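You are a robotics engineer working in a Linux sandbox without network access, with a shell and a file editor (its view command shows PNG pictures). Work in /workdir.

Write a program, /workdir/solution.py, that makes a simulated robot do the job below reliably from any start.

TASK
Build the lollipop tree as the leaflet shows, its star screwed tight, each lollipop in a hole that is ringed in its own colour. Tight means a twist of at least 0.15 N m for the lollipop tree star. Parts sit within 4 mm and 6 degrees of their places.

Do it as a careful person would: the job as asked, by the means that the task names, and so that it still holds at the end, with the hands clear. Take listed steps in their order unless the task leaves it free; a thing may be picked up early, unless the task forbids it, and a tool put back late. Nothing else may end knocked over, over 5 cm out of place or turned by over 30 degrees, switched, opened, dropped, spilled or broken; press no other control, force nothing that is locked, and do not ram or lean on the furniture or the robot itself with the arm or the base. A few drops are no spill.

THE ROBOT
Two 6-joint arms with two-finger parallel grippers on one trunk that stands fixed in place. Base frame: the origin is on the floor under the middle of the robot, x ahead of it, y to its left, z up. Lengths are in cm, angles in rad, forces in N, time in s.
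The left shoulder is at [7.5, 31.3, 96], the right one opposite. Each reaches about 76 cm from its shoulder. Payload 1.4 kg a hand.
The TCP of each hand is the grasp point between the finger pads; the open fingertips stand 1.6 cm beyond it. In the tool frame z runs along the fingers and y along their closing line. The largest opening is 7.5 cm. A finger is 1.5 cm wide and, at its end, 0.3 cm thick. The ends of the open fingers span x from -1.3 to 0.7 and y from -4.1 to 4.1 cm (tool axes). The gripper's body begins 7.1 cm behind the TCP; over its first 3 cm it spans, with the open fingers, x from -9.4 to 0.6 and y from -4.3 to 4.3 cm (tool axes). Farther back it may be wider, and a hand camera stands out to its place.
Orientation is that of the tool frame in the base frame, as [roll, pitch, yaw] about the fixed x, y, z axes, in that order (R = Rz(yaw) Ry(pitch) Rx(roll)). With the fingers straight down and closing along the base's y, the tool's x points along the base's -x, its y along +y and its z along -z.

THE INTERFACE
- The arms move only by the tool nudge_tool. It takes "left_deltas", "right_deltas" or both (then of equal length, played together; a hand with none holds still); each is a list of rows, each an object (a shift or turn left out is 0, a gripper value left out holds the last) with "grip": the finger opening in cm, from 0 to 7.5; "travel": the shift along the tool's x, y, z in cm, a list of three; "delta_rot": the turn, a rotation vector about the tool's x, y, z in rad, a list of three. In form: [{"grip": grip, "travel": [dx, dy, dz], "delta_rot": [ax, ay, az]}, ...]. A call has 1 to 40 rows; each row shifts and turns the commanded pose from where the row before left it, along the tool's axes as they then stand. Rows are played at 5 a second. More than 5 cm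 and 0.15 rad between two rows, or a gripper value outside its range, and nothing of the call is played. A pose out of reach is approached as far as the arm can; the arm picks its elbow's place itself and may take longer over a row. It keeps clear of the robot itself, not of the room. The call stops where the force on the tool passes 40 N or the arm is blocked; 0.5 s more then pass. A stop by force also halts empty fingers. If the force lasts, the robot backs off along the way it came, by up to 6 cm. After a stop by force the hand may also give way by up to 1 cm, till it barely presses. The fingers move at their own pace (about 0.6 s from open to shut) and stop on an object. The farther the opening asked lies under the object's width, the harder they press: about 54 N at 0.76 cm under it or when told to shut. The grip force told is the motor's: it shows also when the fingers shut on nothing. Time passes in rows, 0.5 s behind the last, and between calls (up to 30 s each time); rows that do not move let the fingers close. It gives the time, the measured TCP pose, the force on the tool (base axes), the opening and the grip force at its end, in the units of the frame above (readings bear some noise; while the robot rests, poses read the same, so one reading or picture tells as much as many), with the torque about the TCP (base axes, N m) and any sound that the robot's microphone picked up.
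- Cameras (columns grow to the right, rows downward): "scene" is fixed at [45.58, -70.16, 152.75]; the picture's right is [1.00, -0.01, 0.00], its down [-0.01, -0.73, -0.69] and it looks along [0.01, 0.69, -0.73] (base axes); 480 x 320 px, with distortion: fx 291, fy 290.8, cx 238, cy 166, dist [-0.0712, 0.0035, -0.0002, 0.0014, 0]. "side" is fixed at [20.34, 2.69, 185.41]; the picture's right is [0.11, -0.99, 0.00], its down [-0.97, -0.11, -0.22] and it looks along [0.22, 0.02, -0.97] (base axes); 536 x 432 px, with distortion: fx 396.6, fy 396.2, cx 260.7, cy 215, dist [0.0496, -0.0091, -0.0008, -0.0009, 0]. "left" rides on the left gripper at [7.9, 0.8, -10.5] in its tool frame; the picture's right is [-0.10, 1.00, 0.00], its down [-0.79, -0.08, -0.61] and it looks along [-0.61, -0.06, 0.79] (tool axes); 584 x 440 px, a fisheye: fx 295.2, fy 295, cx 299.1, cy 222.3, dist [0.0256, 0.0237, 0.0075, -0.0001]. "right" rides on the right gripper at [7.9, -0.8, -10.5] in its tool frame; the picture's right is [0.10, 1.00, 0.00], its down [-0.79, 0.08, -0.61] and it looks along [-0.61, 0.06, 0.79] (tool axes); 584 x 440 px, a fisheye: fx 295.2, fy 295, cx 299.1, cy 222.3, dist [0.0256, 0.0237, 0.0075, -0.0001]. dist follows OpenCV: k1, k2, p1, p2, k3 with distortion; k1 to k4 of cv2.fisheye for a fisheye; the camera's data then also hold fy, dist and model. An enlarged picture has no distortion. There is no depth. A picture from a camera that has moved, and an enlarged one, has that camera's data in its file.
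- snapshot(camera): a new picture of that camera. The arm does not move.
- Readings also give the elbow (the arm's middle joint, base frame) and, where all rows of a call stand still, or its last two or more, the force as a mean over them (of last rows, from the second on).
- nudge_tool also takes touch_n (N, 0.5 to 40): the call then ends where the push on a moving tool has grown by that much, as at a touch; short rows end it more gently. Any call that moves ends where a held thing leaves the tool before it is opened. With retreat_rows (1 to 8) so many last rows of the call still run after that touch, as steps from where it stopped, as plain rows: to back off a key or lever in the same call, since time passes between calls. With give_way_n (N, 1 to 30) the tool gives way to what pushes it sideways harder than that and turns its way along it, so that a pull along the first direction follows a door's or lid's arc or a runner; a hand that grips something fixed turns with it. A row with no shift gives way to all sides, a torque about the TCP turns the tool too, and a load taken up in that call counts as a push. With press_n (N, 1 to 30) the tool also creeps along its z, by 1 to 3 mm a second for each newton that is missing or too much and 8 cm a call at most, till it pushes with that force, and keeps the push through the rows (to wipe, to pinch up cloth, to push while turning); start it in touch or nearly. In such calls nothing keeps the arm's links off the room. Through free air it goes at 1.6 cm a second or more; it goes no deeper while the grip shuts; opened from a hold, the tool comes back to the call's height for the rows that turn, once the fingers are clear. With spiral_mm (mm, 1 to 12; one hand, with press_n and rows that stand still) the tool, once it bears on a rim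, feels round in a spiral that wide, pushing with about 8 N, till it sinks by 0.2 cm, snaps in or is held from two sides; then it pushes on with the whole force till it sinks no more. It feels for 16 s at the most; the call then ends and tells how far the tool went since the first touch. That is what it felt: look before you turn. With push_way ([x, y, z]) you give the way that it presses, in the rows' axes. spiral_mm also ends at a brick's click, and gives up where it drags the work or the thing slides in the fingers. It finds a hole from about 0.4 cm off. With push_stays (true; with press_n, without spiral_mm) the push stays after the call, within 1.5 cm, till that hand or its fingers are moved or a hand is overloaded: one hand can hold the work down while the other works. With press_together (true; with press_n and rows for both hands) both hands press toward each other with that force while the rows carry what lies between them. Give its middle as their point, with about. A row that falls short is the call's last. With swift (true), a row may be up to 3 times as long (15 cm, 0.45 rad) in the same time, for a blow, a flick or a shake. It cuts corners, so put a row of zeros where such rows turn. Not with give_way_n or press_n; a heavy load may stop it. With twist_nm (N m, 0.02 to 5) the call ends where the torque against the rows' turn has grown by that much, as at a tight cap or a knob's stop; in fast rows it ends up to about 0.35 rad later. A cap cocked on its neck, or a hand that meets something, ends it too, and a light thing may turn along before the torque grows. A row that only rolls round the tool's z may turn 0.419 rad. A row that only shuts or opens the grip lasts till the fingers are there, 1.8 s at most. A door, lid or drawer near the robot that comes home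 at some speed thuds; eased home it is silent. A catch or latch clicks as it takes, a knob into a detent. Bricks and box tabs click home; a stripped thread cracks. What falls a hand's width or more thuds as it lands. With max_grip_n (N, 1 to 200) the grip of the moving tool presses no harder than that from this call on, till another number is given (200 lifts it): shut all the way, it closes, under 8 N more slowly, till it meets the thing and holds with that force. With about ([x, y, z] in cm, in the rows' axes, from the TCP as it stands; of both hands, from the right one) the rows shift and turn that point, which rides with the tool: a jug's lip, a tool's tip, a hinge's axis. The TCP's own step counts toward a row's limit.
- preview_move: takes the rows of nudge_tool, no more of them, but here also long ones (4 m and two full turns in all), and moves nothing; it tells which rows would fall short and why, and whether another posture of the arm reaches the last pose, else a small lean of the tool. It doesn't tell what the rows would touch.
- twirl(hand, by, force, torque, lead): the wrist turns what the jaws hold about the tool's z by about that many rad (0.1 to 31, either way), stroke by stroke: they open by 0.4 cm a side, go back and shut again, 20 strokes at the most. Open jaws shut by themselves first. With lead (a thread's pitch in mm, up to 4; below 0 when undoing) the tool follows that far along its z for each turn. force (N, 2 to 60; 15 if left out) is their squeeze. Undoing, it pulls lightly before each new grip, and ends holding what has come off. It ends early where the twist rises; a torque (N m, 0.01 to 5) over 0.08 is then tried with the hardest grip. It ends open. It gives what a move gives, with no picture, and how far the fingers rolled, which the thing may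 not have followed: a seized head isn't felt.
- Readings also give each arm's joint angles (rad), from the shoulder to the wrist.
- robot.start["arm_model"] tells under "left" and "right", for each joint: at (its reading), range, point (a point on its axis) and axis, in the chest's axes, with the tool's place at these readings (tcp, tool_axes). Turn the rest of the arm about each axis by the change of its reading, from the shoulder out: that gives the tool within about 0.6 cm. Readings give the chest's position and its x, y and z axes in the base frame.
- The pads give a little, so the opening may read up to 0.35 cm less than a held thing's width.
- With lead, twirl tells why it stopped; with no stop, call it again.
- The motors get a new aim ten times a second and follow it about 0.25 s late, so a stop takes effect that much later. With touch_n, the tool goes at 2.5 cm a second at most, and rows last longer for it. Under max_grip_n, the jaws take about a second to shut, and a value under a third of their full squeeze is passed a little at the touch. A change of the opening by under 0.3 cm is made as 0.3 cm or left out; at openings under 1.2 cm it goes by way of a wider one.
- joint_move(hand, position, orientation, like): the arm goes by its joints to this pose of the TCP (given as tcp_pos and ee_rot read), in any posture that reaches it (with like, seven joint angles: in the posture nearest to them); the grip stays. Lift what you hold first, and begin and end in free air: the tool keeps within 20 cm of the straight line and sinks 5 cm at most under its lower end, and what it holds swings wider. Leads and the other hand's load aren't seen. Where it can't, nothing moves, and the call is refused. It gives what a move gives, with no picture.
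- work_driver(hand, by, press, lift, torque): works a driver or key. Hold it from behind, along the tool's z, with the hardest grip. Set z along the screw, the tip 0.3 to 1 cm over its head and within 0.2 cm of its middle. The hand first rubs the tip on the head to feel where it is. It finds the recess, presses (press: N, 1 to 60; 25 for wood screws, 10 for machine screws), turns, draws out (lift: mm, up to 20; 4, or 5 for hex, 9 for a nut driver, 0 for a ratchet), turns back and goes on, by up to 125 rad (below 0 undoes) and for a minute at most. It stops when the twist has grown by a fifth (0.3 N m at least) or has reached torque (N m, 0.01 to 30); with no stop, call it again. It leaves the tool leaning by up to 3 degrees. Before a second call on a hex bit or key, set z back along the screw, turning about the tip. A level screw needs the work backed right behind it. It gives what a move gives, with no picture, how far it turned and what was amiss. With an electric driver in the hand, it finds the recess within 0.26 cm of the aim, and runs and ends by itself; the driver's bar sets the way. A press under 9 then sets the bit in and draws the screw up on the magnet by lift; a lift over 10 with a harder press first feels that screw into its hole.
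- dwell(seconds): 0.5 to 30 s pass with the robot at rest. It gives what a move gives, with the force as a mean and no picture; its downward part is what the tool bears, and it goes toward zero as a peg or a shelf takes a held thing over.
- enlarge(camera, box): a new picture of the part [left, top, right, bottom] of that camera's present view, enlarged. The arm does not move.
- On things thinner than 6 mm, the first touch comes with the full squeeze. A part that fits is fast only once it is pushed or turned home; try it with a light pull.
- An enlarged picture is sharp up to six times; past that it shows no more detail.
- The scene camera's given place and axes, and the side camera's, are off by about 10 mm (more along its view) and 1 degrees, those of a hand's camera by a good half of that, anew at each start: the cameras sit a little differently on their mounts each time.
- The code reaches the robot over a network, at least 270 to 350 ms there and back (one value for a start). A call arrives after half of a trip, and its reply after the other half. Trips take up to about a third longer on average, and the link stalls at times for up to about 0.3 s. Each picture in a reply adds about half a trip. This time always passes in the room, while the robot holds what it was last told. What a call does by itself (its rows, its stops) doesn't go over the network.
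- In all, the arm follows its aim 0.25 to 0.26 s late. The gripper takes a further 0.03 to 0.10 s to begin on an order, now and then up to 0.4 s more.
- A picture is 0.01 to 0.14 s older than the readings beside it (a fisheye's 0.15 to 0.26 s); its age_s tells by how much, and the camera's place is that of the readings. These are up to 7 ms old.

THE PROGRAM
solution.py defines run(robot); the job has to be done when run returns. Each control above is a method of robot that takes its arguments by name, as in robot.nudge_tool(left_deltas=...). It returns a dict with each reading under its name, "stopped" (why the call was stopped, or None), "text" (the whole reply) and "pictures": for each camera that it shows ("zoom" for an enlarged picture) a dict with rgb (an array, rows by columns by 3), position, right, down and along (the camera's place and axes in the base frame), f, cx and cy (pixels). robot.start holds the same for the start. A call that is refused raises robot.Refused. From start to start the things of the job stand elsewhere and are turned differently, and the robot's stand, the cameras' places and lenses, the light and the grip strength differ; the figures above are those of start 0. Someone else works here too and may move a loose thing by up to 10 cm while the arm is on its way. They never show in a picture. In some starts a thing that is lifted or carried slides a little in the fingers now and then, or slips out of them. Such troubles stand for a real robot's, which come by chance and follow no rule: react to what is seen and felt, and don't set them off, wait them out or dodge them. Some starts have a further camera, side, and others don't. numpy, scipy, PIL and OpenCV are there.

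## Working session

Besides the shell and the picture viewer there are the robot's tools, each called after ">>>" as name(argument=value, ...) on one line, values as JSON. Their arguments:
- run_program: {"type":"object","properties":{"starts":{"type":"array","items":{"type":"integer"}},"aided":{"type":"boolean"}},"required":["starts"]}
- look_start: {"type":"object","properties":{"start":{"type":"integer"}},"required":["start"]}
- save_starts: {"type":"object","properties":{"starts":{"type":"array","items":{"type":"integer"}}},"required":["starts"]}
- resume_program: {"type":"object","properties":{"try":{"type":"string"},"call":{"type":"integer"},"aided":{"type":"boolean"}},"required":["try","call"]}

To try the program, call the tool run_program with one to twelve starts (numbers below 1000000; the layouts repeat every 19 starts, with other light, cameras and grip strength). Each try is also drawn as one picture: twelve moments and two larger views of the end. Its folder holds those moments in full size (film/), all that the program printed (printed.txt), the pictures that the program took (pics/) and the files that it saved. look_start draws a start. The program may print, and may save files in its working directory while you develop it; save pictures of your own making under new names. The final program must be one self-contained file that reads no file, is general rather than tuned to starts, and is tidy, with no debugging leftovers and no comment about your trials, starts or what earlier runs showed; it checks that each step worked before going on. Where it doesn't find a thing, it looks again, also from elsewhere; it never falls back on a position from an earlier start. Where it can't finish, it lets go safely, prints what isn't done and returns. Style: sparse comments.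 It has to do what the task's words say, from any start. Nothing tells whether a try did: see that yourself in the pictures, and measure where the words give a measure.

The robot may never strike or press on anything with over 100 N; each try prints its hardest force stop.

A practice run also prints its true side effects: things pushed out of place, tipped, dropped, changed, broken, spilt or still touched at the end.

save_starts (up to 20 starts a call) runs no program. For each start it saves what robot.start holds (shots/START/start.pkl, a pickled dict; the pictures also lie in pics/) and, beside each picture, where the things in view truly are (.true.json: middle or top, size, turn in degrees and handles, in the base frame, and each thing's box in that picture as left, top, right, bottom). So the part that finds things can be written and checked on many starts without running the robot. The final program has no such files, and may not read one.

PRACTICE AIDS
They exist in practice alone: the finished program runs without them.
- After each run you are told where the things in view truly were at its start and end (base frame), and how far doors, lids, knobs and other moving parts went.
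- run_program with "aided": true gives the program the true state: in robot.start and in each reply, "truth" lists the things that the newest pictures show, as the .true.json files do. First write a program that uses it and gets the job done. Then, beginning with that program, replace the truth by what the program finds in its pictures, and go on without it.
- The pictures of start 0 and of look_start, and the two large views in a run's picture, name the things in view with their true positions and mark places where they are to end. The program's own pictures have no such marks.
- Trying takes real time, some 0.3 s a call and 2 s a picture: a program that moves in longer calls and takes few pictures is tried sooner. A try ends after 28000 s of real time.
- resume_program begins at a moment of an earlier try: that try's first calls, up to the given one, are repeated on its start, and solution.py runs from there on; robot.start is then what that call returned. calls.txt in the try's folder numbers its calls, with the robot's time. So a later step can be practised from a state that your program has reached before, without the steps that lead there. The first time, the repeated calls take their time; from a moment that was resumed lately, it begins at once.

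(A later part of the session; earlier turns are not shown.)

>>> run_program(starts=[6,16,11,2], aided=true)

```text
start 6: the program ran to its end; ended at 2968 s after 1810 calls; force stops 0; side effects: none; picture: runs/054_start6/film.png
truly, at the start (base frame, cm): lollipop tree trunk middle [33.9, 25.9, 82.9], turned 59.0 degrees; lollipop tree upper tier middle [22.1, 42.3, 76.4], turned -171.0 degrees; lollipop tree bead middle [28.0, -11.0, 76.2], turned -90.0 degrees; red ball lollipop middle [43.0, 48.9, 76.2], turned 60.0 degrees; orange ball lollipop middle [43.5, -35.3, 75.3], turned 19.0 degrees; green ball lollipop middle [28.4, -32.0, 76.2], turned -20.0 degrees; blue ball lollipop middle [26.5, 28.9, 76.2], turned -59.0 degrees; purple ball lollipop middle [46.6, -23.4, 79.3], turned -90.0 degrees; red ball lollipop middle [46.8, 23.8, 77.3], turned -10.0 degrees; orange ball lollipop middle [40.2, 29.9, 78.0], turned 61.0 degrees; green ball lollipop middle [50.2, -35.5, 76.2], turned -152.0 degrees; blue ball lollipop middle [44.1, 35.6, 75.8], turned -9.0 degrees; purple ball lollipop middle [40.6, 42.0, 76.2], turned 91.0 degrees; pink ball lollipop middle [39.6, -11.5, 79.3], turned -90.0 degrees; pink ball lollipop middle [35.3, 50.4, 76.2], turned -69.0 degrees; pink ball lollipop middle [34.5, -35.1, 76.2], turned -113.0 degrees
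truly, at the end (base frame, cm): lollipop tree trunk middle [38.5, 7.0, 83.6], turned -3.0 degrees; lollipop tree upper tier middle [38.5, 7.0, 86.5], turned 87.0 degrees; lollipop tree bead middle [38.5, 7.0, 89.4], turned -77.0 degrees; red ball lollipop middle [47.7, 7.0, 80.0], turned 149.0 degrees; orange ball lollipop middle [45.8, 1.5, 80.0], turned -170.0 degrees; green ball lollipop middle [41.3, -1.7, 80.0], turned -161.0 degrees; blue ball lollipop middle [35.6, -1.7, 80.0], turned -86.0 degrees; purple ball lollipop middle [46.0, 12.4, 80.0], turned -122.0 degrees; red ball lollipop middle [29.8, 7.4, 80.0], turned -155.0 degrees; orange ball lollipop middle [31.6, 12.5, 80.0], turned -46.0 degrees; green ball lollipop middle [36.0, 15.1, 80.0], turned -83.0 degrees; blue ball lollipop middle [41.4, 15.6, 80.0], turned -4.0 degrees; purple ball lollipop middle [31.6, 1.6, 80.0], turned -18.0 degrees; pink ball lollipop middle [42.1, 10.1, 89.7], turned -99.0 degrees; pink ball lollipop middle [35.1, 3.9, 89.7], turned -119.0 degrees; pink ball lollipop middle [35.4, 10.2, 89.7], turned 151.0 degrees
The lollipop tree is built.

start 16: the program ran to its end; ended at 2667 s after 1628 calls; force stops 0; side effects: none; picture: runs/054_start16/film.png
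truly, at the start (base frame, cm): lollipop tree trunk middle [33.0, 20.0, 83.0], turned -90.0 degrees; lollipop tree upper tier middle [33.2, 31.4, 76.4], turned -38.0 degrees; lollipop tree bead middle [33.0, -16.0, 76.2], turned -90.0 degrees; red ball lollipop middle [45.7, 42.0, 76.2], turned -23.0 degrees; orange ball lollipop middle [51.6, -22.4, 79.3], turned -90.0 degrees; green ball lollipop middle [42.3, -37.0, 76.2], turned 88.0 degrees; blue ball lollipop middle [53.4, 45.7, 75.3], turned 127.0 degrees; purple ball lollipop middle [51.6, -28.4, 79.3], turned -90.0 degrees; red ball lollipop middle [60.6, 21.8, 75.3], turned -29.0 degrees; orange ball lollipop middle [44.4, 26.4, 79.3], turned -90.0 degrees; green ball lollipop middle [42.4, -41.3, 76.2], turned -145.0 degrees; blue ball lollipop middle [40.0, 46.2, 75.3], turned -90.0 degrees; purple ball lollipop middle [50.6, 40.8, 76.2], turned 127.0 degrees; pink ball lollipop middle [44.6, -16.5, 79.3], turned -90.0 degrees; pink ball lollipop middle [35.2, 43.7, 76.2], turned 91.0 degrees; pink ball lollipop middle [51.4, -16.4, 79.3], turned -90.0 degrees
truly, at the end (base frame, cm): lollipop tree trunk middle [42.9, 1.8, 83.6], turned -103.0 degrees; lollipop tree upper tier middle [42.9, 1.8, 86.5], turned -13.0 degrees; lollipop tree bead middle [42.8, 1.9, 89.4], turned -67.0 degrees; red ball lollipop middle [51.9, 0.3, 80.0], turned -84.0 degrees; orange ball lollipop middle [49.3, -4.7, 80.0], turned -56.0 degrees; green ball lollipop middle [41.5, 10.9, 80.0], turned -151.0 degrees; blue ball lollipop middle [46.5, 9.7, 80.0], turned 176.0 degrees; purple ball lollipop middle [35.3, -1.9, 80.0], turned -54.0 degrees; red ball lollipop middle [33.9, 3.3, 80.0], turned -106.0 degrees;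 orange ball lollipop middle [36.5, 8.3, 80.0], turned -134.0 degrees; green ball lollipop middle [43.9, -6.9, 80.0], turned -149.0 degrees; blue ball lollipop middle [38.7, -6.4, 80.0], turned -140.0 degrees; purple ball lollipop middle [50.8, 5.4, 80.0], turned -176.0 degrees; pink ball lollipop middle [46.7, 4.4, 89.7], turned -80.0 degrees; pink ball lollipop middle [39.0, -0.6, 89.7], turned 144.0 degrees; pink ball lollipop middle [40.4, 5.5, 89.7], turned -81.0 degrees
The lollipop tree is built.

start 11: the program ran to its end; ended at 2524 s after 1482 calls; force stops 0; side effects: none; picture: runs/054_start11/film.png
truly, at the start (base frame, cm): lollipop tree trunk middle [34.1, 30.5, 77.2], turned -54.0 degrees; lollipop tree upper tier middle [28.3, 36.0, 76.4], turned 21.0 degrees; lollipop tree bead middle [33.0, -16.0, 76.2], turned -90.0 degrees; red ball lollipop middle [44.4, 50.7, 75.3], turned -79.0 degrees; orange ball lollipop middle [39.2, -38.3, 76.2], turned -91.0 degrees; green ball lollipop middle [44.4, -28.6, 79.3], turned -90.0 degrees; blue ball lollipop middle [38.4, 25.3, 75.8], turned 75.0 degrees; purple ball lollipop middle [51.6, -28.4, 79.3], turned -90.0 degrees; red ball lollipop middle [25.4, 23.7, 76.2], turned 161.0 degrees; orange ball lollipop middle [49.0, 21.8, 76.7], turned 14.0 degrees; green ball lollipop middle [50.1, -40.3, 76.2], turned -145.0 degrees; blue ball lollipop middle [46.8, 26.7, 75.8], turned 172.0 degrees; purple ball lollipop middle [44.0, 37.6, 76.2], turned 139.0 degrees; pink ball lollipop middle [44.6, -16.5, 79.3], turned -90.0 degrees; pink ball lollipop middle [51.6, 32.6, 79.3], turned -90.0 degrees; pink ball lollipop middle [51.4, -16.4, 79.3], turned -90.0 degrees
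truly, at the end (base frame, cm): lollipop tree trunk middle [43.4, 2.0, 83.6], turned -3.0 degrees; lollipop tree upper tier middle [43.4, 2.1, 86.5], turned -93.0 degrees; lollipop tree bead middle [43.4, 2.1, 89.4], turned -87.0 degrees; red ball lollipop middle [34.3, 2.4, 80.0], turned 102.0 degrees; orange ball lollipop middle [50.7, -3.5, 80.0], turned -168.0 degrees; green ball lollipop middle [46.0, -6.8, 80.0], turned -55.0 degrees; blue ball lollipop middle [46.4, 10.6, 80.0], turned 118.0 degrees; purple ball lollipop middle [35.8, -3.0, 80.0], turned -55.0 degrees; red ball lollipop middle [52.5, 1.6, 80.0], turned 87.0 degrees; orange ball lollipop middle [36.2, 7.7, 80.0], turned -151.0 degrees; green ball lollipop middle [41.0, 10.8, 80.0], turned 163.0 degrees; blue ball lollipop middle [40.2, -6.6, 80.0], turned -47.0 degrees; purple ball lollipop middle [50.4, 7.1, 80.0], turned 163.0 degrees; pink ball lollipop middle [40.3, 5.3, 89.7], turned -68.0 degrees; pink ball lollipop middle [46.8, 5.2, 89.7], turned -117.0 degrees; pink ball lollipop middle [40.1, -1.1, 89.7], turned -63.0 degrees
The lollipop tree is built.

start 2: the program ran to its end; ended at 2307 s after 1427 calls; force stops 0; side effects: none; picture: runs/054_start2/film.png
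truly, at the start (base frame, cm): lollipop tree trunk middle [37.3, 20.5, 82.9], turned -50.0 degrees; lollipop tree upper tier middle [43.3, 33.6, 76.4], turned 44.0 degrees; lollipop tree bead middle [43.0, -21.0, 76.2], turned -90.0 degrees; red ball lollipop middle [55.3, 40.5, 76.2], turned -40.0 degrees; orange ball lollipop middle [57.7, -46.1, 76.2], turned -113.0 degrees; green ball lollipop middle [54.4, -33.6, 79.3], turned -90.0 degrees; blue ball lollipop middle [66.7, 31.9, 76.2], turned -25.0 degrees; purple ball lollipop middle [66.6, -44.4, 76.2], turned -121.0 degrees; red ball lollipop middle [45.6, 19.9, 76.2], turned 46.0 degrees; orange ball lollipop middle [56.7, 19.1, 76.1], turned -172.0 degrees; green ball lollipop middle [61.6, -39.4, 79.3], turned -90.0 degrees; blue ball lollipop middle [61.6, 21.4, 79.3], turned -90.0 degrees; purple ball lollipop middle [54.6, 27.6, 79.3], turned -90.0 degrees; pink ball lollipop middle [54.6, -21.5, 79.3], turned -90.0 degrees; pink ball lollipop middle [60.5, 41.9, 76.2], turned 30.0 degrees; pink ball lollipop middle [61.4, -21.4, 79.3], turned -90.0 degrees
truly, at the end (base frame, cm): lollipop tree trunk middle [53.3, -3.1, 83.6], turned -96.0 degrees; lollipop tree upper tier middle [53.3, -3.1, 86.5], turned -7.0 degrees; lollipop tree bead middle [53.3, -3.1, 89.4], turned -69.0 degrees; red ball lollipop middle [44.2, -3.0, 80.0], turned -144.0 degrees; orange ball lollipop middle [46.9, 2.4, 80.0], turned -99.0 degrees; green ball lollipop middle [51.2, 5.7, 80.0], turned -84.0 degrees; blue ball lollipop middle [51.9, 26.9, 75.8], turned 163.0 degrees; purple ball lollipop middle [60.8, 2.2, 80.0], turned -82.0 degrees; red ball lollipop middle [41.2, -31.2, 75.8], turned 40.0 degrees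; orange ball lollipop middle [60.2, -9.1, 80.0], turned 100.0 degrees; green ball lollipop middle [61.7, -39.3, 79.3], turned -90.0 degrees; blue ball lollipop middle [50.0, -11.7, 80.0], turned -94.0 degrees; purple ball lollipop middle [45.6, -8.0, 80.0], turned -131.0 degrees; pink ball lollipop middle [54.5, -21.5, 79.3], turned -90.0 degrees; pink ball lollipop middle [60.5, 41.9, 76.2], turned 30.0 degrees; pink ball lollipop middle [61.3, -21.3, 79.3], turned -90.0 degrees
Stopped: 'lollipop'
Not done: red (missing), purple (askew), orange (askew), blue (missing), green (missing), green (askew), pink (missing), pink (missing), pink (missing), pink (missing)
```

```bash
cd /workdir; for s in 6 16 11 2; do echo == $s; grep -E "TROUBLE|ROUND|END|GONE|OPEN|   base|   stop|SOUND" runs/054_start$s/log.txt | grep -v "twist\|torque" | sed -e "s/[()']//g" -e 's/  */ /g' | cut -c1-200; done; tail -30 runs/054_start2/log.txt | cut -c1-200
```

```text
== 6
461 base [ 0.07 -0.07 0.01] [-0.16 0.04 -0.37] 22
603 stop right astray [ 26.67 -39.03 101.95] [ 3.6 -0.7 1.8] 4.06
665 OPEN blue [2.72 8.37 0. ] 1119.5
1156 ROUND 7 True [red, purple, blue, green, orange, pink, pink, pink, pink] 1925.6
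1156 TROUBLE Troublethe red lollipop cannot be pushed 
1176 TROUBLE Troublethe red lollipop cannot be pushed 
1400 ROUND 6 True [orange] 2287.5
1450 ROUND 5 True [green] 2375.7
1497 ROUND 4 True [pink, pink, pink, pink] 2460.4
1707 ROUND 3 True [pink] 2796.6
1808 ROUND 2 True [] 2960.2
1810 END 2967.9 [lol, 0, lol, 0, lol, 0, red, 6, ora, 5, gre, 5, blu, 6, pur, 6, red, 6, ora, 5, gre, 5, blu, 5, pur, 5, pin, 2, pin, 0, pin, 2]
== 16
150 TROUBLE Lostthe tier got lost 
495 base [-0.68 -0.21 0.07] [-0.03 0.03 -8.95] 25
807 TROUBLE Lostthe green lollipop got lost 
1197 ROUND 7 True [red, orange, blue, green, pink, pink, pink, pink] 2003.3
1197 TROUBLE Troublethe red lollipop cannot be pushed 
1553 ROUND 6 True [pink] 2526.9
1626 ROUND 5 True [] 2658.6
1628 END 2666.6 [lol, 0, lol, 0, lol, 0, red, 5, ora, 5, gre, 6, blu, 6, pur, 5, red, 5, ora, 5, gre, 6, blu, 6, pur, 6, pin, 2, pin, 0, pin, 2]
== 11
486 base [-0.08 -0.09 0.03] [-0.11 -0.16 -1.96] 25
552 TROUBLE hand-over missed
772 OPEN blue [-2.72 -8.37 0. ] 1311.5
1116 ROUND 7 True [purple, blue, green, green, orange, pink, pink, pink, pink] 1898.7
1412 ROUND 6 True [green, purple] 2380.2
1480 ROUND 5 True [] 2514.7
1482 END 2524.2 [lol, 0, lol, 0, lol, 0, red, 5, ora, 5, gre, 6, blu, 5, pur, 5, red, 5, ora, 6, gre, 5, blu, 6, pur, 5, pin, 2, pin, 0, pin, 1]
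== 2
478 base [-0.19 -0.07 -0.07] [-0.06 -0.13 -2.65] 26
528 TROUBLE Lostthe red lollipop got lost 
559 stop left stopped in row 5 left hand: the held thing left the tool; the commanded pose is now the measured one [44.21 21.35 80.55] [ 0.3 -0.5 -0.1] 0.0
559 TROUBLE Lostthe red lollipop got lost 
637 TROUBLE Shiftedthe tree is not where it was 
653 base [ 0.01 -0.06 0.02] [ 0. -0.1 -0.18] 22
665 TROUBLE Lostthe red lollipop got lost 
703 TROUBLE hand-over missed
759 TROUBLE Shiftedthe tree is not where it was 
775 base [0.05 0.05 0.02] [-0.01 -0.01 0.07] 24
787 TROUBLE Shiftedthe tree is not where it was 
803 base [-0.02 0. 0.02] [-0.03 0.02 0.04] 24
808 OPEN red [8.8 0. 0. ] 1344.4
1011 TROUBLE hand-over missed
1018 TROUBLE Lostthe red lollipop got lost 
1053 TROUBLE Lostthe red lollipop got lost 
1080 TROUBLE Lostthe red lollipop got lost 
1135 TROUBLE Shiftedthe tree is not where it was 
1151 base [ 0.01 0.01 -0.21] [-0.07 -0.32 0.09] 15
1163 TROUBLE Lostthe red lollipop got lost 
1203 TROUBLE Lostthe red lollipop got lost 
1208 OPEN red [8.8 0. 0. ] 1975.2
1296 TROUBLE Troublethe orange lollipop was missed 
1330 TROUBLE Troublethe orange lollipop was missed 
1368 TROUBLE hand-over missed
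1425 TROUBLE Lostthe blue lollipop got lost 
1427 END 2306.5 [lol, 0, lol, 0, lol, 0, red, 7, ora, 8, gre, 7, blu, 81, pur, 8, red, 81, ora, 7, gre, 5, blu, 6, pur, 6, pin, 0, pin, 90, pin, 5]
    ~~~~~~~~~~~~~^^
  File "solution.py", line 2477, in assemble
    self.plant(lower)
    ~~~~~~~~~~^^^^^^^
  File "solution.py", line 2540, in plant
    self.fill(slot, limit)
    ~~~~~~~~~^^^^^^^^^^^^^
  File "solution.py", line 2560, in fill
    if slot.thing or self.attempt(self.supply, slot, limit):
                     ~~~~~~~~~~~~^^^^^^^^^^^^^^^^^^^^^^^^^^
  File "solution.py", line 2503, in attempt
    step(*details)
    ~~~~^^^^^^^^^^
  File "solution.py", line 2576, in supply
    self.mount(thing, slot, self.bring(thing, place, outlook))
                            ~~~~~~~~~~^^^^^^^^^^^^^^^^^^^^^^^
  File "solution.py", line 2002, in bring
    self.set_aside(arm, outlook)
    ~~~~~~~~~~~~~~^^^^^^^^^^^^^^
  File "solution.py", line 1970, in set_aside
    cost[k] += min(self.best_pick(Thing(thing.kind, P[k]), outlook)[0], 50)
                                  ~~~~~^^^^^^^^^^^^^^^^^^
  File "solution.py", line 681, in __init__
    self.kind, self.T, self.colour = kind, T, colour or PAINT[kind]
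                                                        ~~~~~^^^^^^
KeyError: 'lollipop'

1420 set aside blue lollipop [48.47 23.94 79.69] [ 0.09 -0.81  0.58] 15.12
1425 TROUBLE Lost('the blue lollipop got lost') 
1427 END 2306.5 [('lol', 0), ('lol', 0), ('lol', 0), ('red', 7), ('ora', 8), ('gre', 7), ('blu', 81), ('pur', 8), ('red', 81), ('ora', 7), ('gre', 5), ('blu', 6), ('pur', 6), ('pin', 0), ('pin', 90), 
```

```bash
cd /workdir; awk '$1>=478 && $1<=810' runs/054_start2/log.txt | grep -vE "evidence|      to |      trace" | sed -e 's/array//g' -e 's/  */ /g' | cut -c1-165
```

```text
478 base [-0.19 -0.07 -0.07] [-0.06 -0.13 -2.65] 26
478 pick red lollipop 23.07 left stick [54.77 37. 76.37] axis in tool [ 1. 0. -0.] 1.98 792.6
483 spot red lollipop [0.02 0.23 0.01] [ 0.08 -0.07 0.14] q 0.89
485 spot red lollipop [-0.03 -0.01 0.04] [-0.09 0.08 -0.03] q 0.82
490 take left stick off [0.03 0.13 0.13] [0.74 0.09 0.27]
491 width 0.24 0.38 54.2
493 hold red lollipop left [ 4.72 0.03 -0.11] [ 1. 0.02 -0.09] moved [-0.14 0.03 -0.58] 5.21 q 0.88
493 setting 1000.02 1000.0 least 17.34
493 hand over red lollipop to right ball axis in tool [-0.13 0.64 -0.75] [45.21 6.87 84.63] 817.6
497 hold red lollipop left [ 4.78 0.05 -0.09] [ 1. -0.01 -0.1 ] moved [0.06 0.02 0.03] 1.28 q 0.4
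501 hold red lollipop right [ 5.17 -0.19 0.33] [ 0.99 -0.02 -0.11] moved [ 0.39 -0.23 0.41] 0.9 q 0.79
503 spot red lollipop [ 0.05 0.04 -0.04] [-0.15 -0.27 -0.42] q 0.72
509 take right ball off [-0.02 0.13 0.07] [ 0.14 -0.28 0.24]
510 width 2.48 2.62 54.1
514 hold red lollipop right [-0.2 -0.07 0.86] [-0.13 0.64 -0.76] moved [-0.02 -0.07 0.03] 0.55 q 0.55
516 setting 11.55 0.64 least 17.34
521 hold red lollipop right [-0.17 -0.05 0.89] [-0.13 0.64 -0.76] moved [0.04 0.02 0.03] 0.0 q 0.11
527 hold red lollipop right [-0.17 -0.05 0.89] [-0.13 0.64 -0.76] moved [0.04 0.02 0.03] 0.0 q 0.11
528 TROUBLE Lost('the red lollipop got lost') 
528 set aside red lollipop [ 39.87 -23.84 76.63] [-0.11 0.98 0.14] 3.0
545 found red lollipop [ 40.06 -24. 76.52] [-0.08 0.99 0.14]
545 pick red lollipop 24.39 left stick [48.69 16.78 76.33] axis in tool [-1. 0. 0.] 1.98 901.0
550 spot red lollipop [ 0.16 -0.09 0.05] [0.06 0.06 0.26] q 0.8
552 spot red lollipop [-0. -0. 0.04] [-0.82 -0.8 -0.35] q 0.87
557 take left stick off [-0.07 -0.17 0.17] [ 0.1 -0.01 -0.03]
558 width 0.24 0.38 54.3
559 stop left stopped in row 5 (left hand): the held thing left the tool; the commanded pose is now the measured one [44.21 21.35 80.55] [ 0.3 -0.5 -0.1] 0.0
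559 TROUBLE Lost('the red lollipop got lost') 
571 found red lollipop [47.68 16.75 76.25] [ 0.66 -0.74 0.14]
571 pick red lollipop 27.54 right ball [ 40.06 -24. 76.52] axis in tool [-0.85 0.5 -0.15] 4.22 935.1
576 spot red lollipop [ 0.17 -0.04 -0.05] [-2.83 -0.13 -0.72] q 0.87
578 spot red lollipop [ 0.02 0.07 -0.05] [-2.54 -0.13 -0.47] q 0.78
581 take right ball off [-0.06 -0.09 -0.05] [ 0.07 -0.02 0. ]
582 width 2.55 2.62 53.4
584 hold red lollipop right [-0.17 0.04 0.86] [-0.87 0.49 -0.07] moved [-0.04 0.04 -0.04] 4.89 q 0.51
584 setting 1000.02 1000.0 least 17.34
584 hand over red lollipop to left stick axis in tool [ 1. 0. -0.] [ 43.38 -14.93 85.33] 955.8
587 hold red lollipop right [-0.11 0. 0.95] [-0.86 0.5 -0.08] moved [ 0.06 -0.04 0.09] 1.0 q 0.53
590 hold red lollipop left [ 0.1 -0.13 0.86] [-0.83 0.52 -0.22] moved [ 0.21 -0.13 -0.09] 8.21 q 0.58
592 spot red lollipop [-0. -0. -0.03] [ 0.02 0.06 -0.05] q 0.59
599 take left stick off [ 0.17 0.14 -0.11] [-0.32 0.29 -0.37]
600 width 0.24 0.38 54.2
604 hold red lollipop left [ 4.61 -0.18 0.79] [ 1. -0.08 0. ] moved [-0.12 -0.18 0.08] 4.73 q 0.86
606 setting 1000.02 1000.0 least 17.34
606 hand over red lollipop to right ball axis in tool [-0.13 0.64 -0.75] [47.68 12.83 85.76] 990.4
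609 hold red lollipop left [ 4.83 -0.03 0.48] [1. 0.01 0.03] moved [ 0.22 0.14 -0.32] 5.72 q 0.82
612 hold red lollipop right [ 5.03 -0.08 0.48] [ 1. 0.01 -0.08] moved [ 0.2 -0.04 -0. ] 6.48 q 0.8
614 spot red lollipop [-0.15 -0.11 0.04] [-0.04 -0.04 0.2 ] q 0.84
618 take right ball off [-0.04 -0.02 -0.08] [0.35 0.19 0.33]
619 width 2.45 2.62 54.3
623 hold red lollipop right [-0.08 -0.09 0.95] [-0.1 0.63 -0.77] moved [ 0.08 -0.09 -0.03] 1.97 q 0.57
625 setting 11.92 0.64 least 17.34
630 hold red lollipop right [ 0.02 -0.08 0.99] [-0.1 0.63 -0.77] moved [0.1 0. 0.04] 0.0 q 0.38
636 hold red lollipop right [ 0.08 -0.08 0.99] [-0.19 0.6 -0.78] moved [0.05 0. 0. ] 5.21 q 0.5
636 tree [-0. 0. -0.] [ 0. -0. -0.] q 0.0
637 TROUBLE Shifted('the tree is not where it was') 
653 base [ 0.01 -0.06 0.02] [ 0. -0.1 -0.18] 22
653 setting 11.64 0.64 least 17.31
658 hold red lollipop right [ 0.05 -0.07 0.97] [-0.19 0.6 -0.78] moved [-0.03 0.01 -0.03] 0.0 q 0.18
664 hold red lollipop right [ 0.05 -0.07 0.97] [-0.19 0.6 -0.78] moved [-0.03 0.01 -0.03] 0.0 q 0.18
665 TROUBLE Lost('the red lollipop got lost') 
665 set aside red lollipop [ 38.42 -22.9 76.63] [0.15 0.98 0.14] 4.07
682 found red lollipop [ 38.56 -23.01 76.65] [0.17 0.98 0.13]
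682 pick red lollipop 27.09 right ball [ 38.56 -23.01 76.65] axis in tool [-0.85 0.5 -0.15] 4.22 1124.3
685 spot red lollipop [ 0.09 -0.06 -0.03] [ 0.26 -0.12 0.53] q 0.8
687 spot red lollipop [ 0.05 0.04 -0.13] [-2.4 0.55 -1.19] q 0.79
693 take right ball off [ 0.04 -0.02 0.09] [-0.22 -0.24 -0.14]
694 width 2.55 2.62 53.3
696 hold red lollipop right [-0.33 0.09 0.67] [-0.88 0.48 -0.03] moved [-0.09 0.09 -0.09] 7.05 q 0.6
696 setting 1000.02 1000.0 least 17.31
696 hand over red lollipop to left stick axis in tool [-0.87 0. 0.5 ] [ 41.68 -27.36 83.37] 1145.0
700 hold red lollipop right [-0.17 0.06 0.77] [-0.87 0.49 -0.07] moved [ 0.16 -0.03 0.1 ] 2.74 q 0.47
703 hold red lollipop left [-0.33 0.31 1.19] [-0.81 0.53 -0.23] moved [-0.16 0.26 0.42] 9.64 q 0.77
703 TROUBLE hand-over missed
703 setting 1000.02 1000.0 least 17.31
703 hand over red lollipop to left stick axis in tool [ 1. 0. -0.] [43.75 9.56 83.01] 1158.8
709 hold red lollipop right [-0.38 0.24 1.13] [-0.72 0.6 -0.35] moved [-0.06 -0.07 -0.06] 9.57 q 0.26
712 hold red lollipop left [-0.19 0.08 1.08] [-0.8 0.54 -0.26] moved [ 0.19 -0.16 -0.05] 7.62 q 0.71
714 spot red lollipop [ 0.04 -0.01 -0.01] [-1.4 -3.42 2.92] q 0.7
721 take left stick off [0.14 0.12 0.06] [ 0.28 0.61 -0.35]
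722 width 0.24 0.38 53.3
726 hold red lollipop left [ 4.9 -0. 0.46] [ 1. 0.05 -0.05] moved [ 0.13 -0. -0.08] 4.28 q 0.84
728 setting 1000.02 1000.0 least 17.31
728 hand over red lollipop to right ball axis in tool [-0.13 0.64 -0.75] [46.75 8.37 86.65] 1204.3
731 hold red lollipop left [4.84 0.07 0.33] [ 1. -0.02 -0.04] moved [-0.06 0.08 -0.14] 3.92 q 0.7
734 hold red lollipop right [ 5.02 -0.01 0.47] [ 1. -0. -0.03] moved [ 0.18 -0.08 0.14] 1.11 q 0.89
736 spot red lollipop [-0.01 -0.02 -0.02] [-0.1 -0.01 -0.24] q 0.87
740 take right ball off [-0.03 -0.04 0.01] [-0.17 -0.2 0.2 ]
741 width 2.52 2.62 54.9
745 hold red lollipop right [-0.11 -0.09 0.88] [-0.13 0.65 -0.75] moved [ 0.06 -0.09 -0.01] 0.22 q 0.71
747 setting 11.13 0.64 least 17.31
752 hold red lollipop right [-0.04 -0.06 0.93] [-0.13 0.65 -0.75] moved [0.06 0.04 0.05] 0.0 q 0.24
758 hold red lollipop right [-0.03 -0.05 0.93] [-0.17 0.61 -0.78] moved [0.01 0.01 0. ] 3.59 q 0.22
758 tree [-0. -0. -0.] [ 0. -0. -0.] q 0.0
759 TROUBLE Shifted('the tree is not where it was') 
775 base [0.05 0.05 0.02] [-0.01 -0.01 0.07] 24
775 setting 11.9 0.64 least 17.34
780 hold red lollipop right [-0.06 -0.03 0.92] [-0.17 0.61 -0.78] moved [-0.02 0.01 -0.02] 0.0 q 0.35
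786 hold red lollipop right [-0.04 -0.01 0.93] [-0.22 0.54 -0.81] moved [0.01 0.02 0.01] 5.05 q 0.29
786 tree [-0.01 0. -0. ] [-0. -0. 0.01] q 0.0
787 TROUBLE Shifted('the tree is not where it was') 
803 base [-0.02 0. 0.02] [-0.03 0.02 0.04] 24
803 set aside red lollipop [ 40.57 -10.89 76.63] [-0.49 0.86 0.14] 5.81
808 OPEN red [8.8 0. 0. ] 1344.4
808 pick green lollipop 2.36 right ball [ 53.92 -34.95 82.7 ] axis in tool [-0.13 -0.64 -0.75] 4.22 1344.4
```

```bash
cd /workdir && ls dev && wc -l dev/*.py
```

```text
dbg.py
e1.py
e2.py
e3.py
e4.py
e5.py
e6.py
e7.py
e8.py
e9.py
p1.py
p2.py
p2a.py
p2b.py
p2c.py
p3.py
p4.py
p5.py
p6.py
p7.py
p8.py
p8a.py
p8b.py
p9.py
x0.py
x1.py
    64 dev/dbg.py
     9 dev/e1.py
    10 dev/e2.py
     2 dev/e3.py
    18 dev/e4.py
    13 dev/e5.py
    23 dev/e6.py
    21 dev/e7.py
     6 dev/e8.py
    12 dev/e9.py
   249 dev/p1.py
   112 dev/p2.py
    51 dev/p2a.py
   193 dev/p2b.py
   300 dev/p2c.py
   175 dev/p3.py
   204 dev/p4.py
   204 dev/p5.py
   233 dev/p6.py
   223 dev/p7.py
   202 dev/p8.py
    77 dev/p8a.py
   152 dev/p8b.py
   237 dev/p9.py
    87 dev/x0.py
   103 dev/x1.py
  2980 total
```

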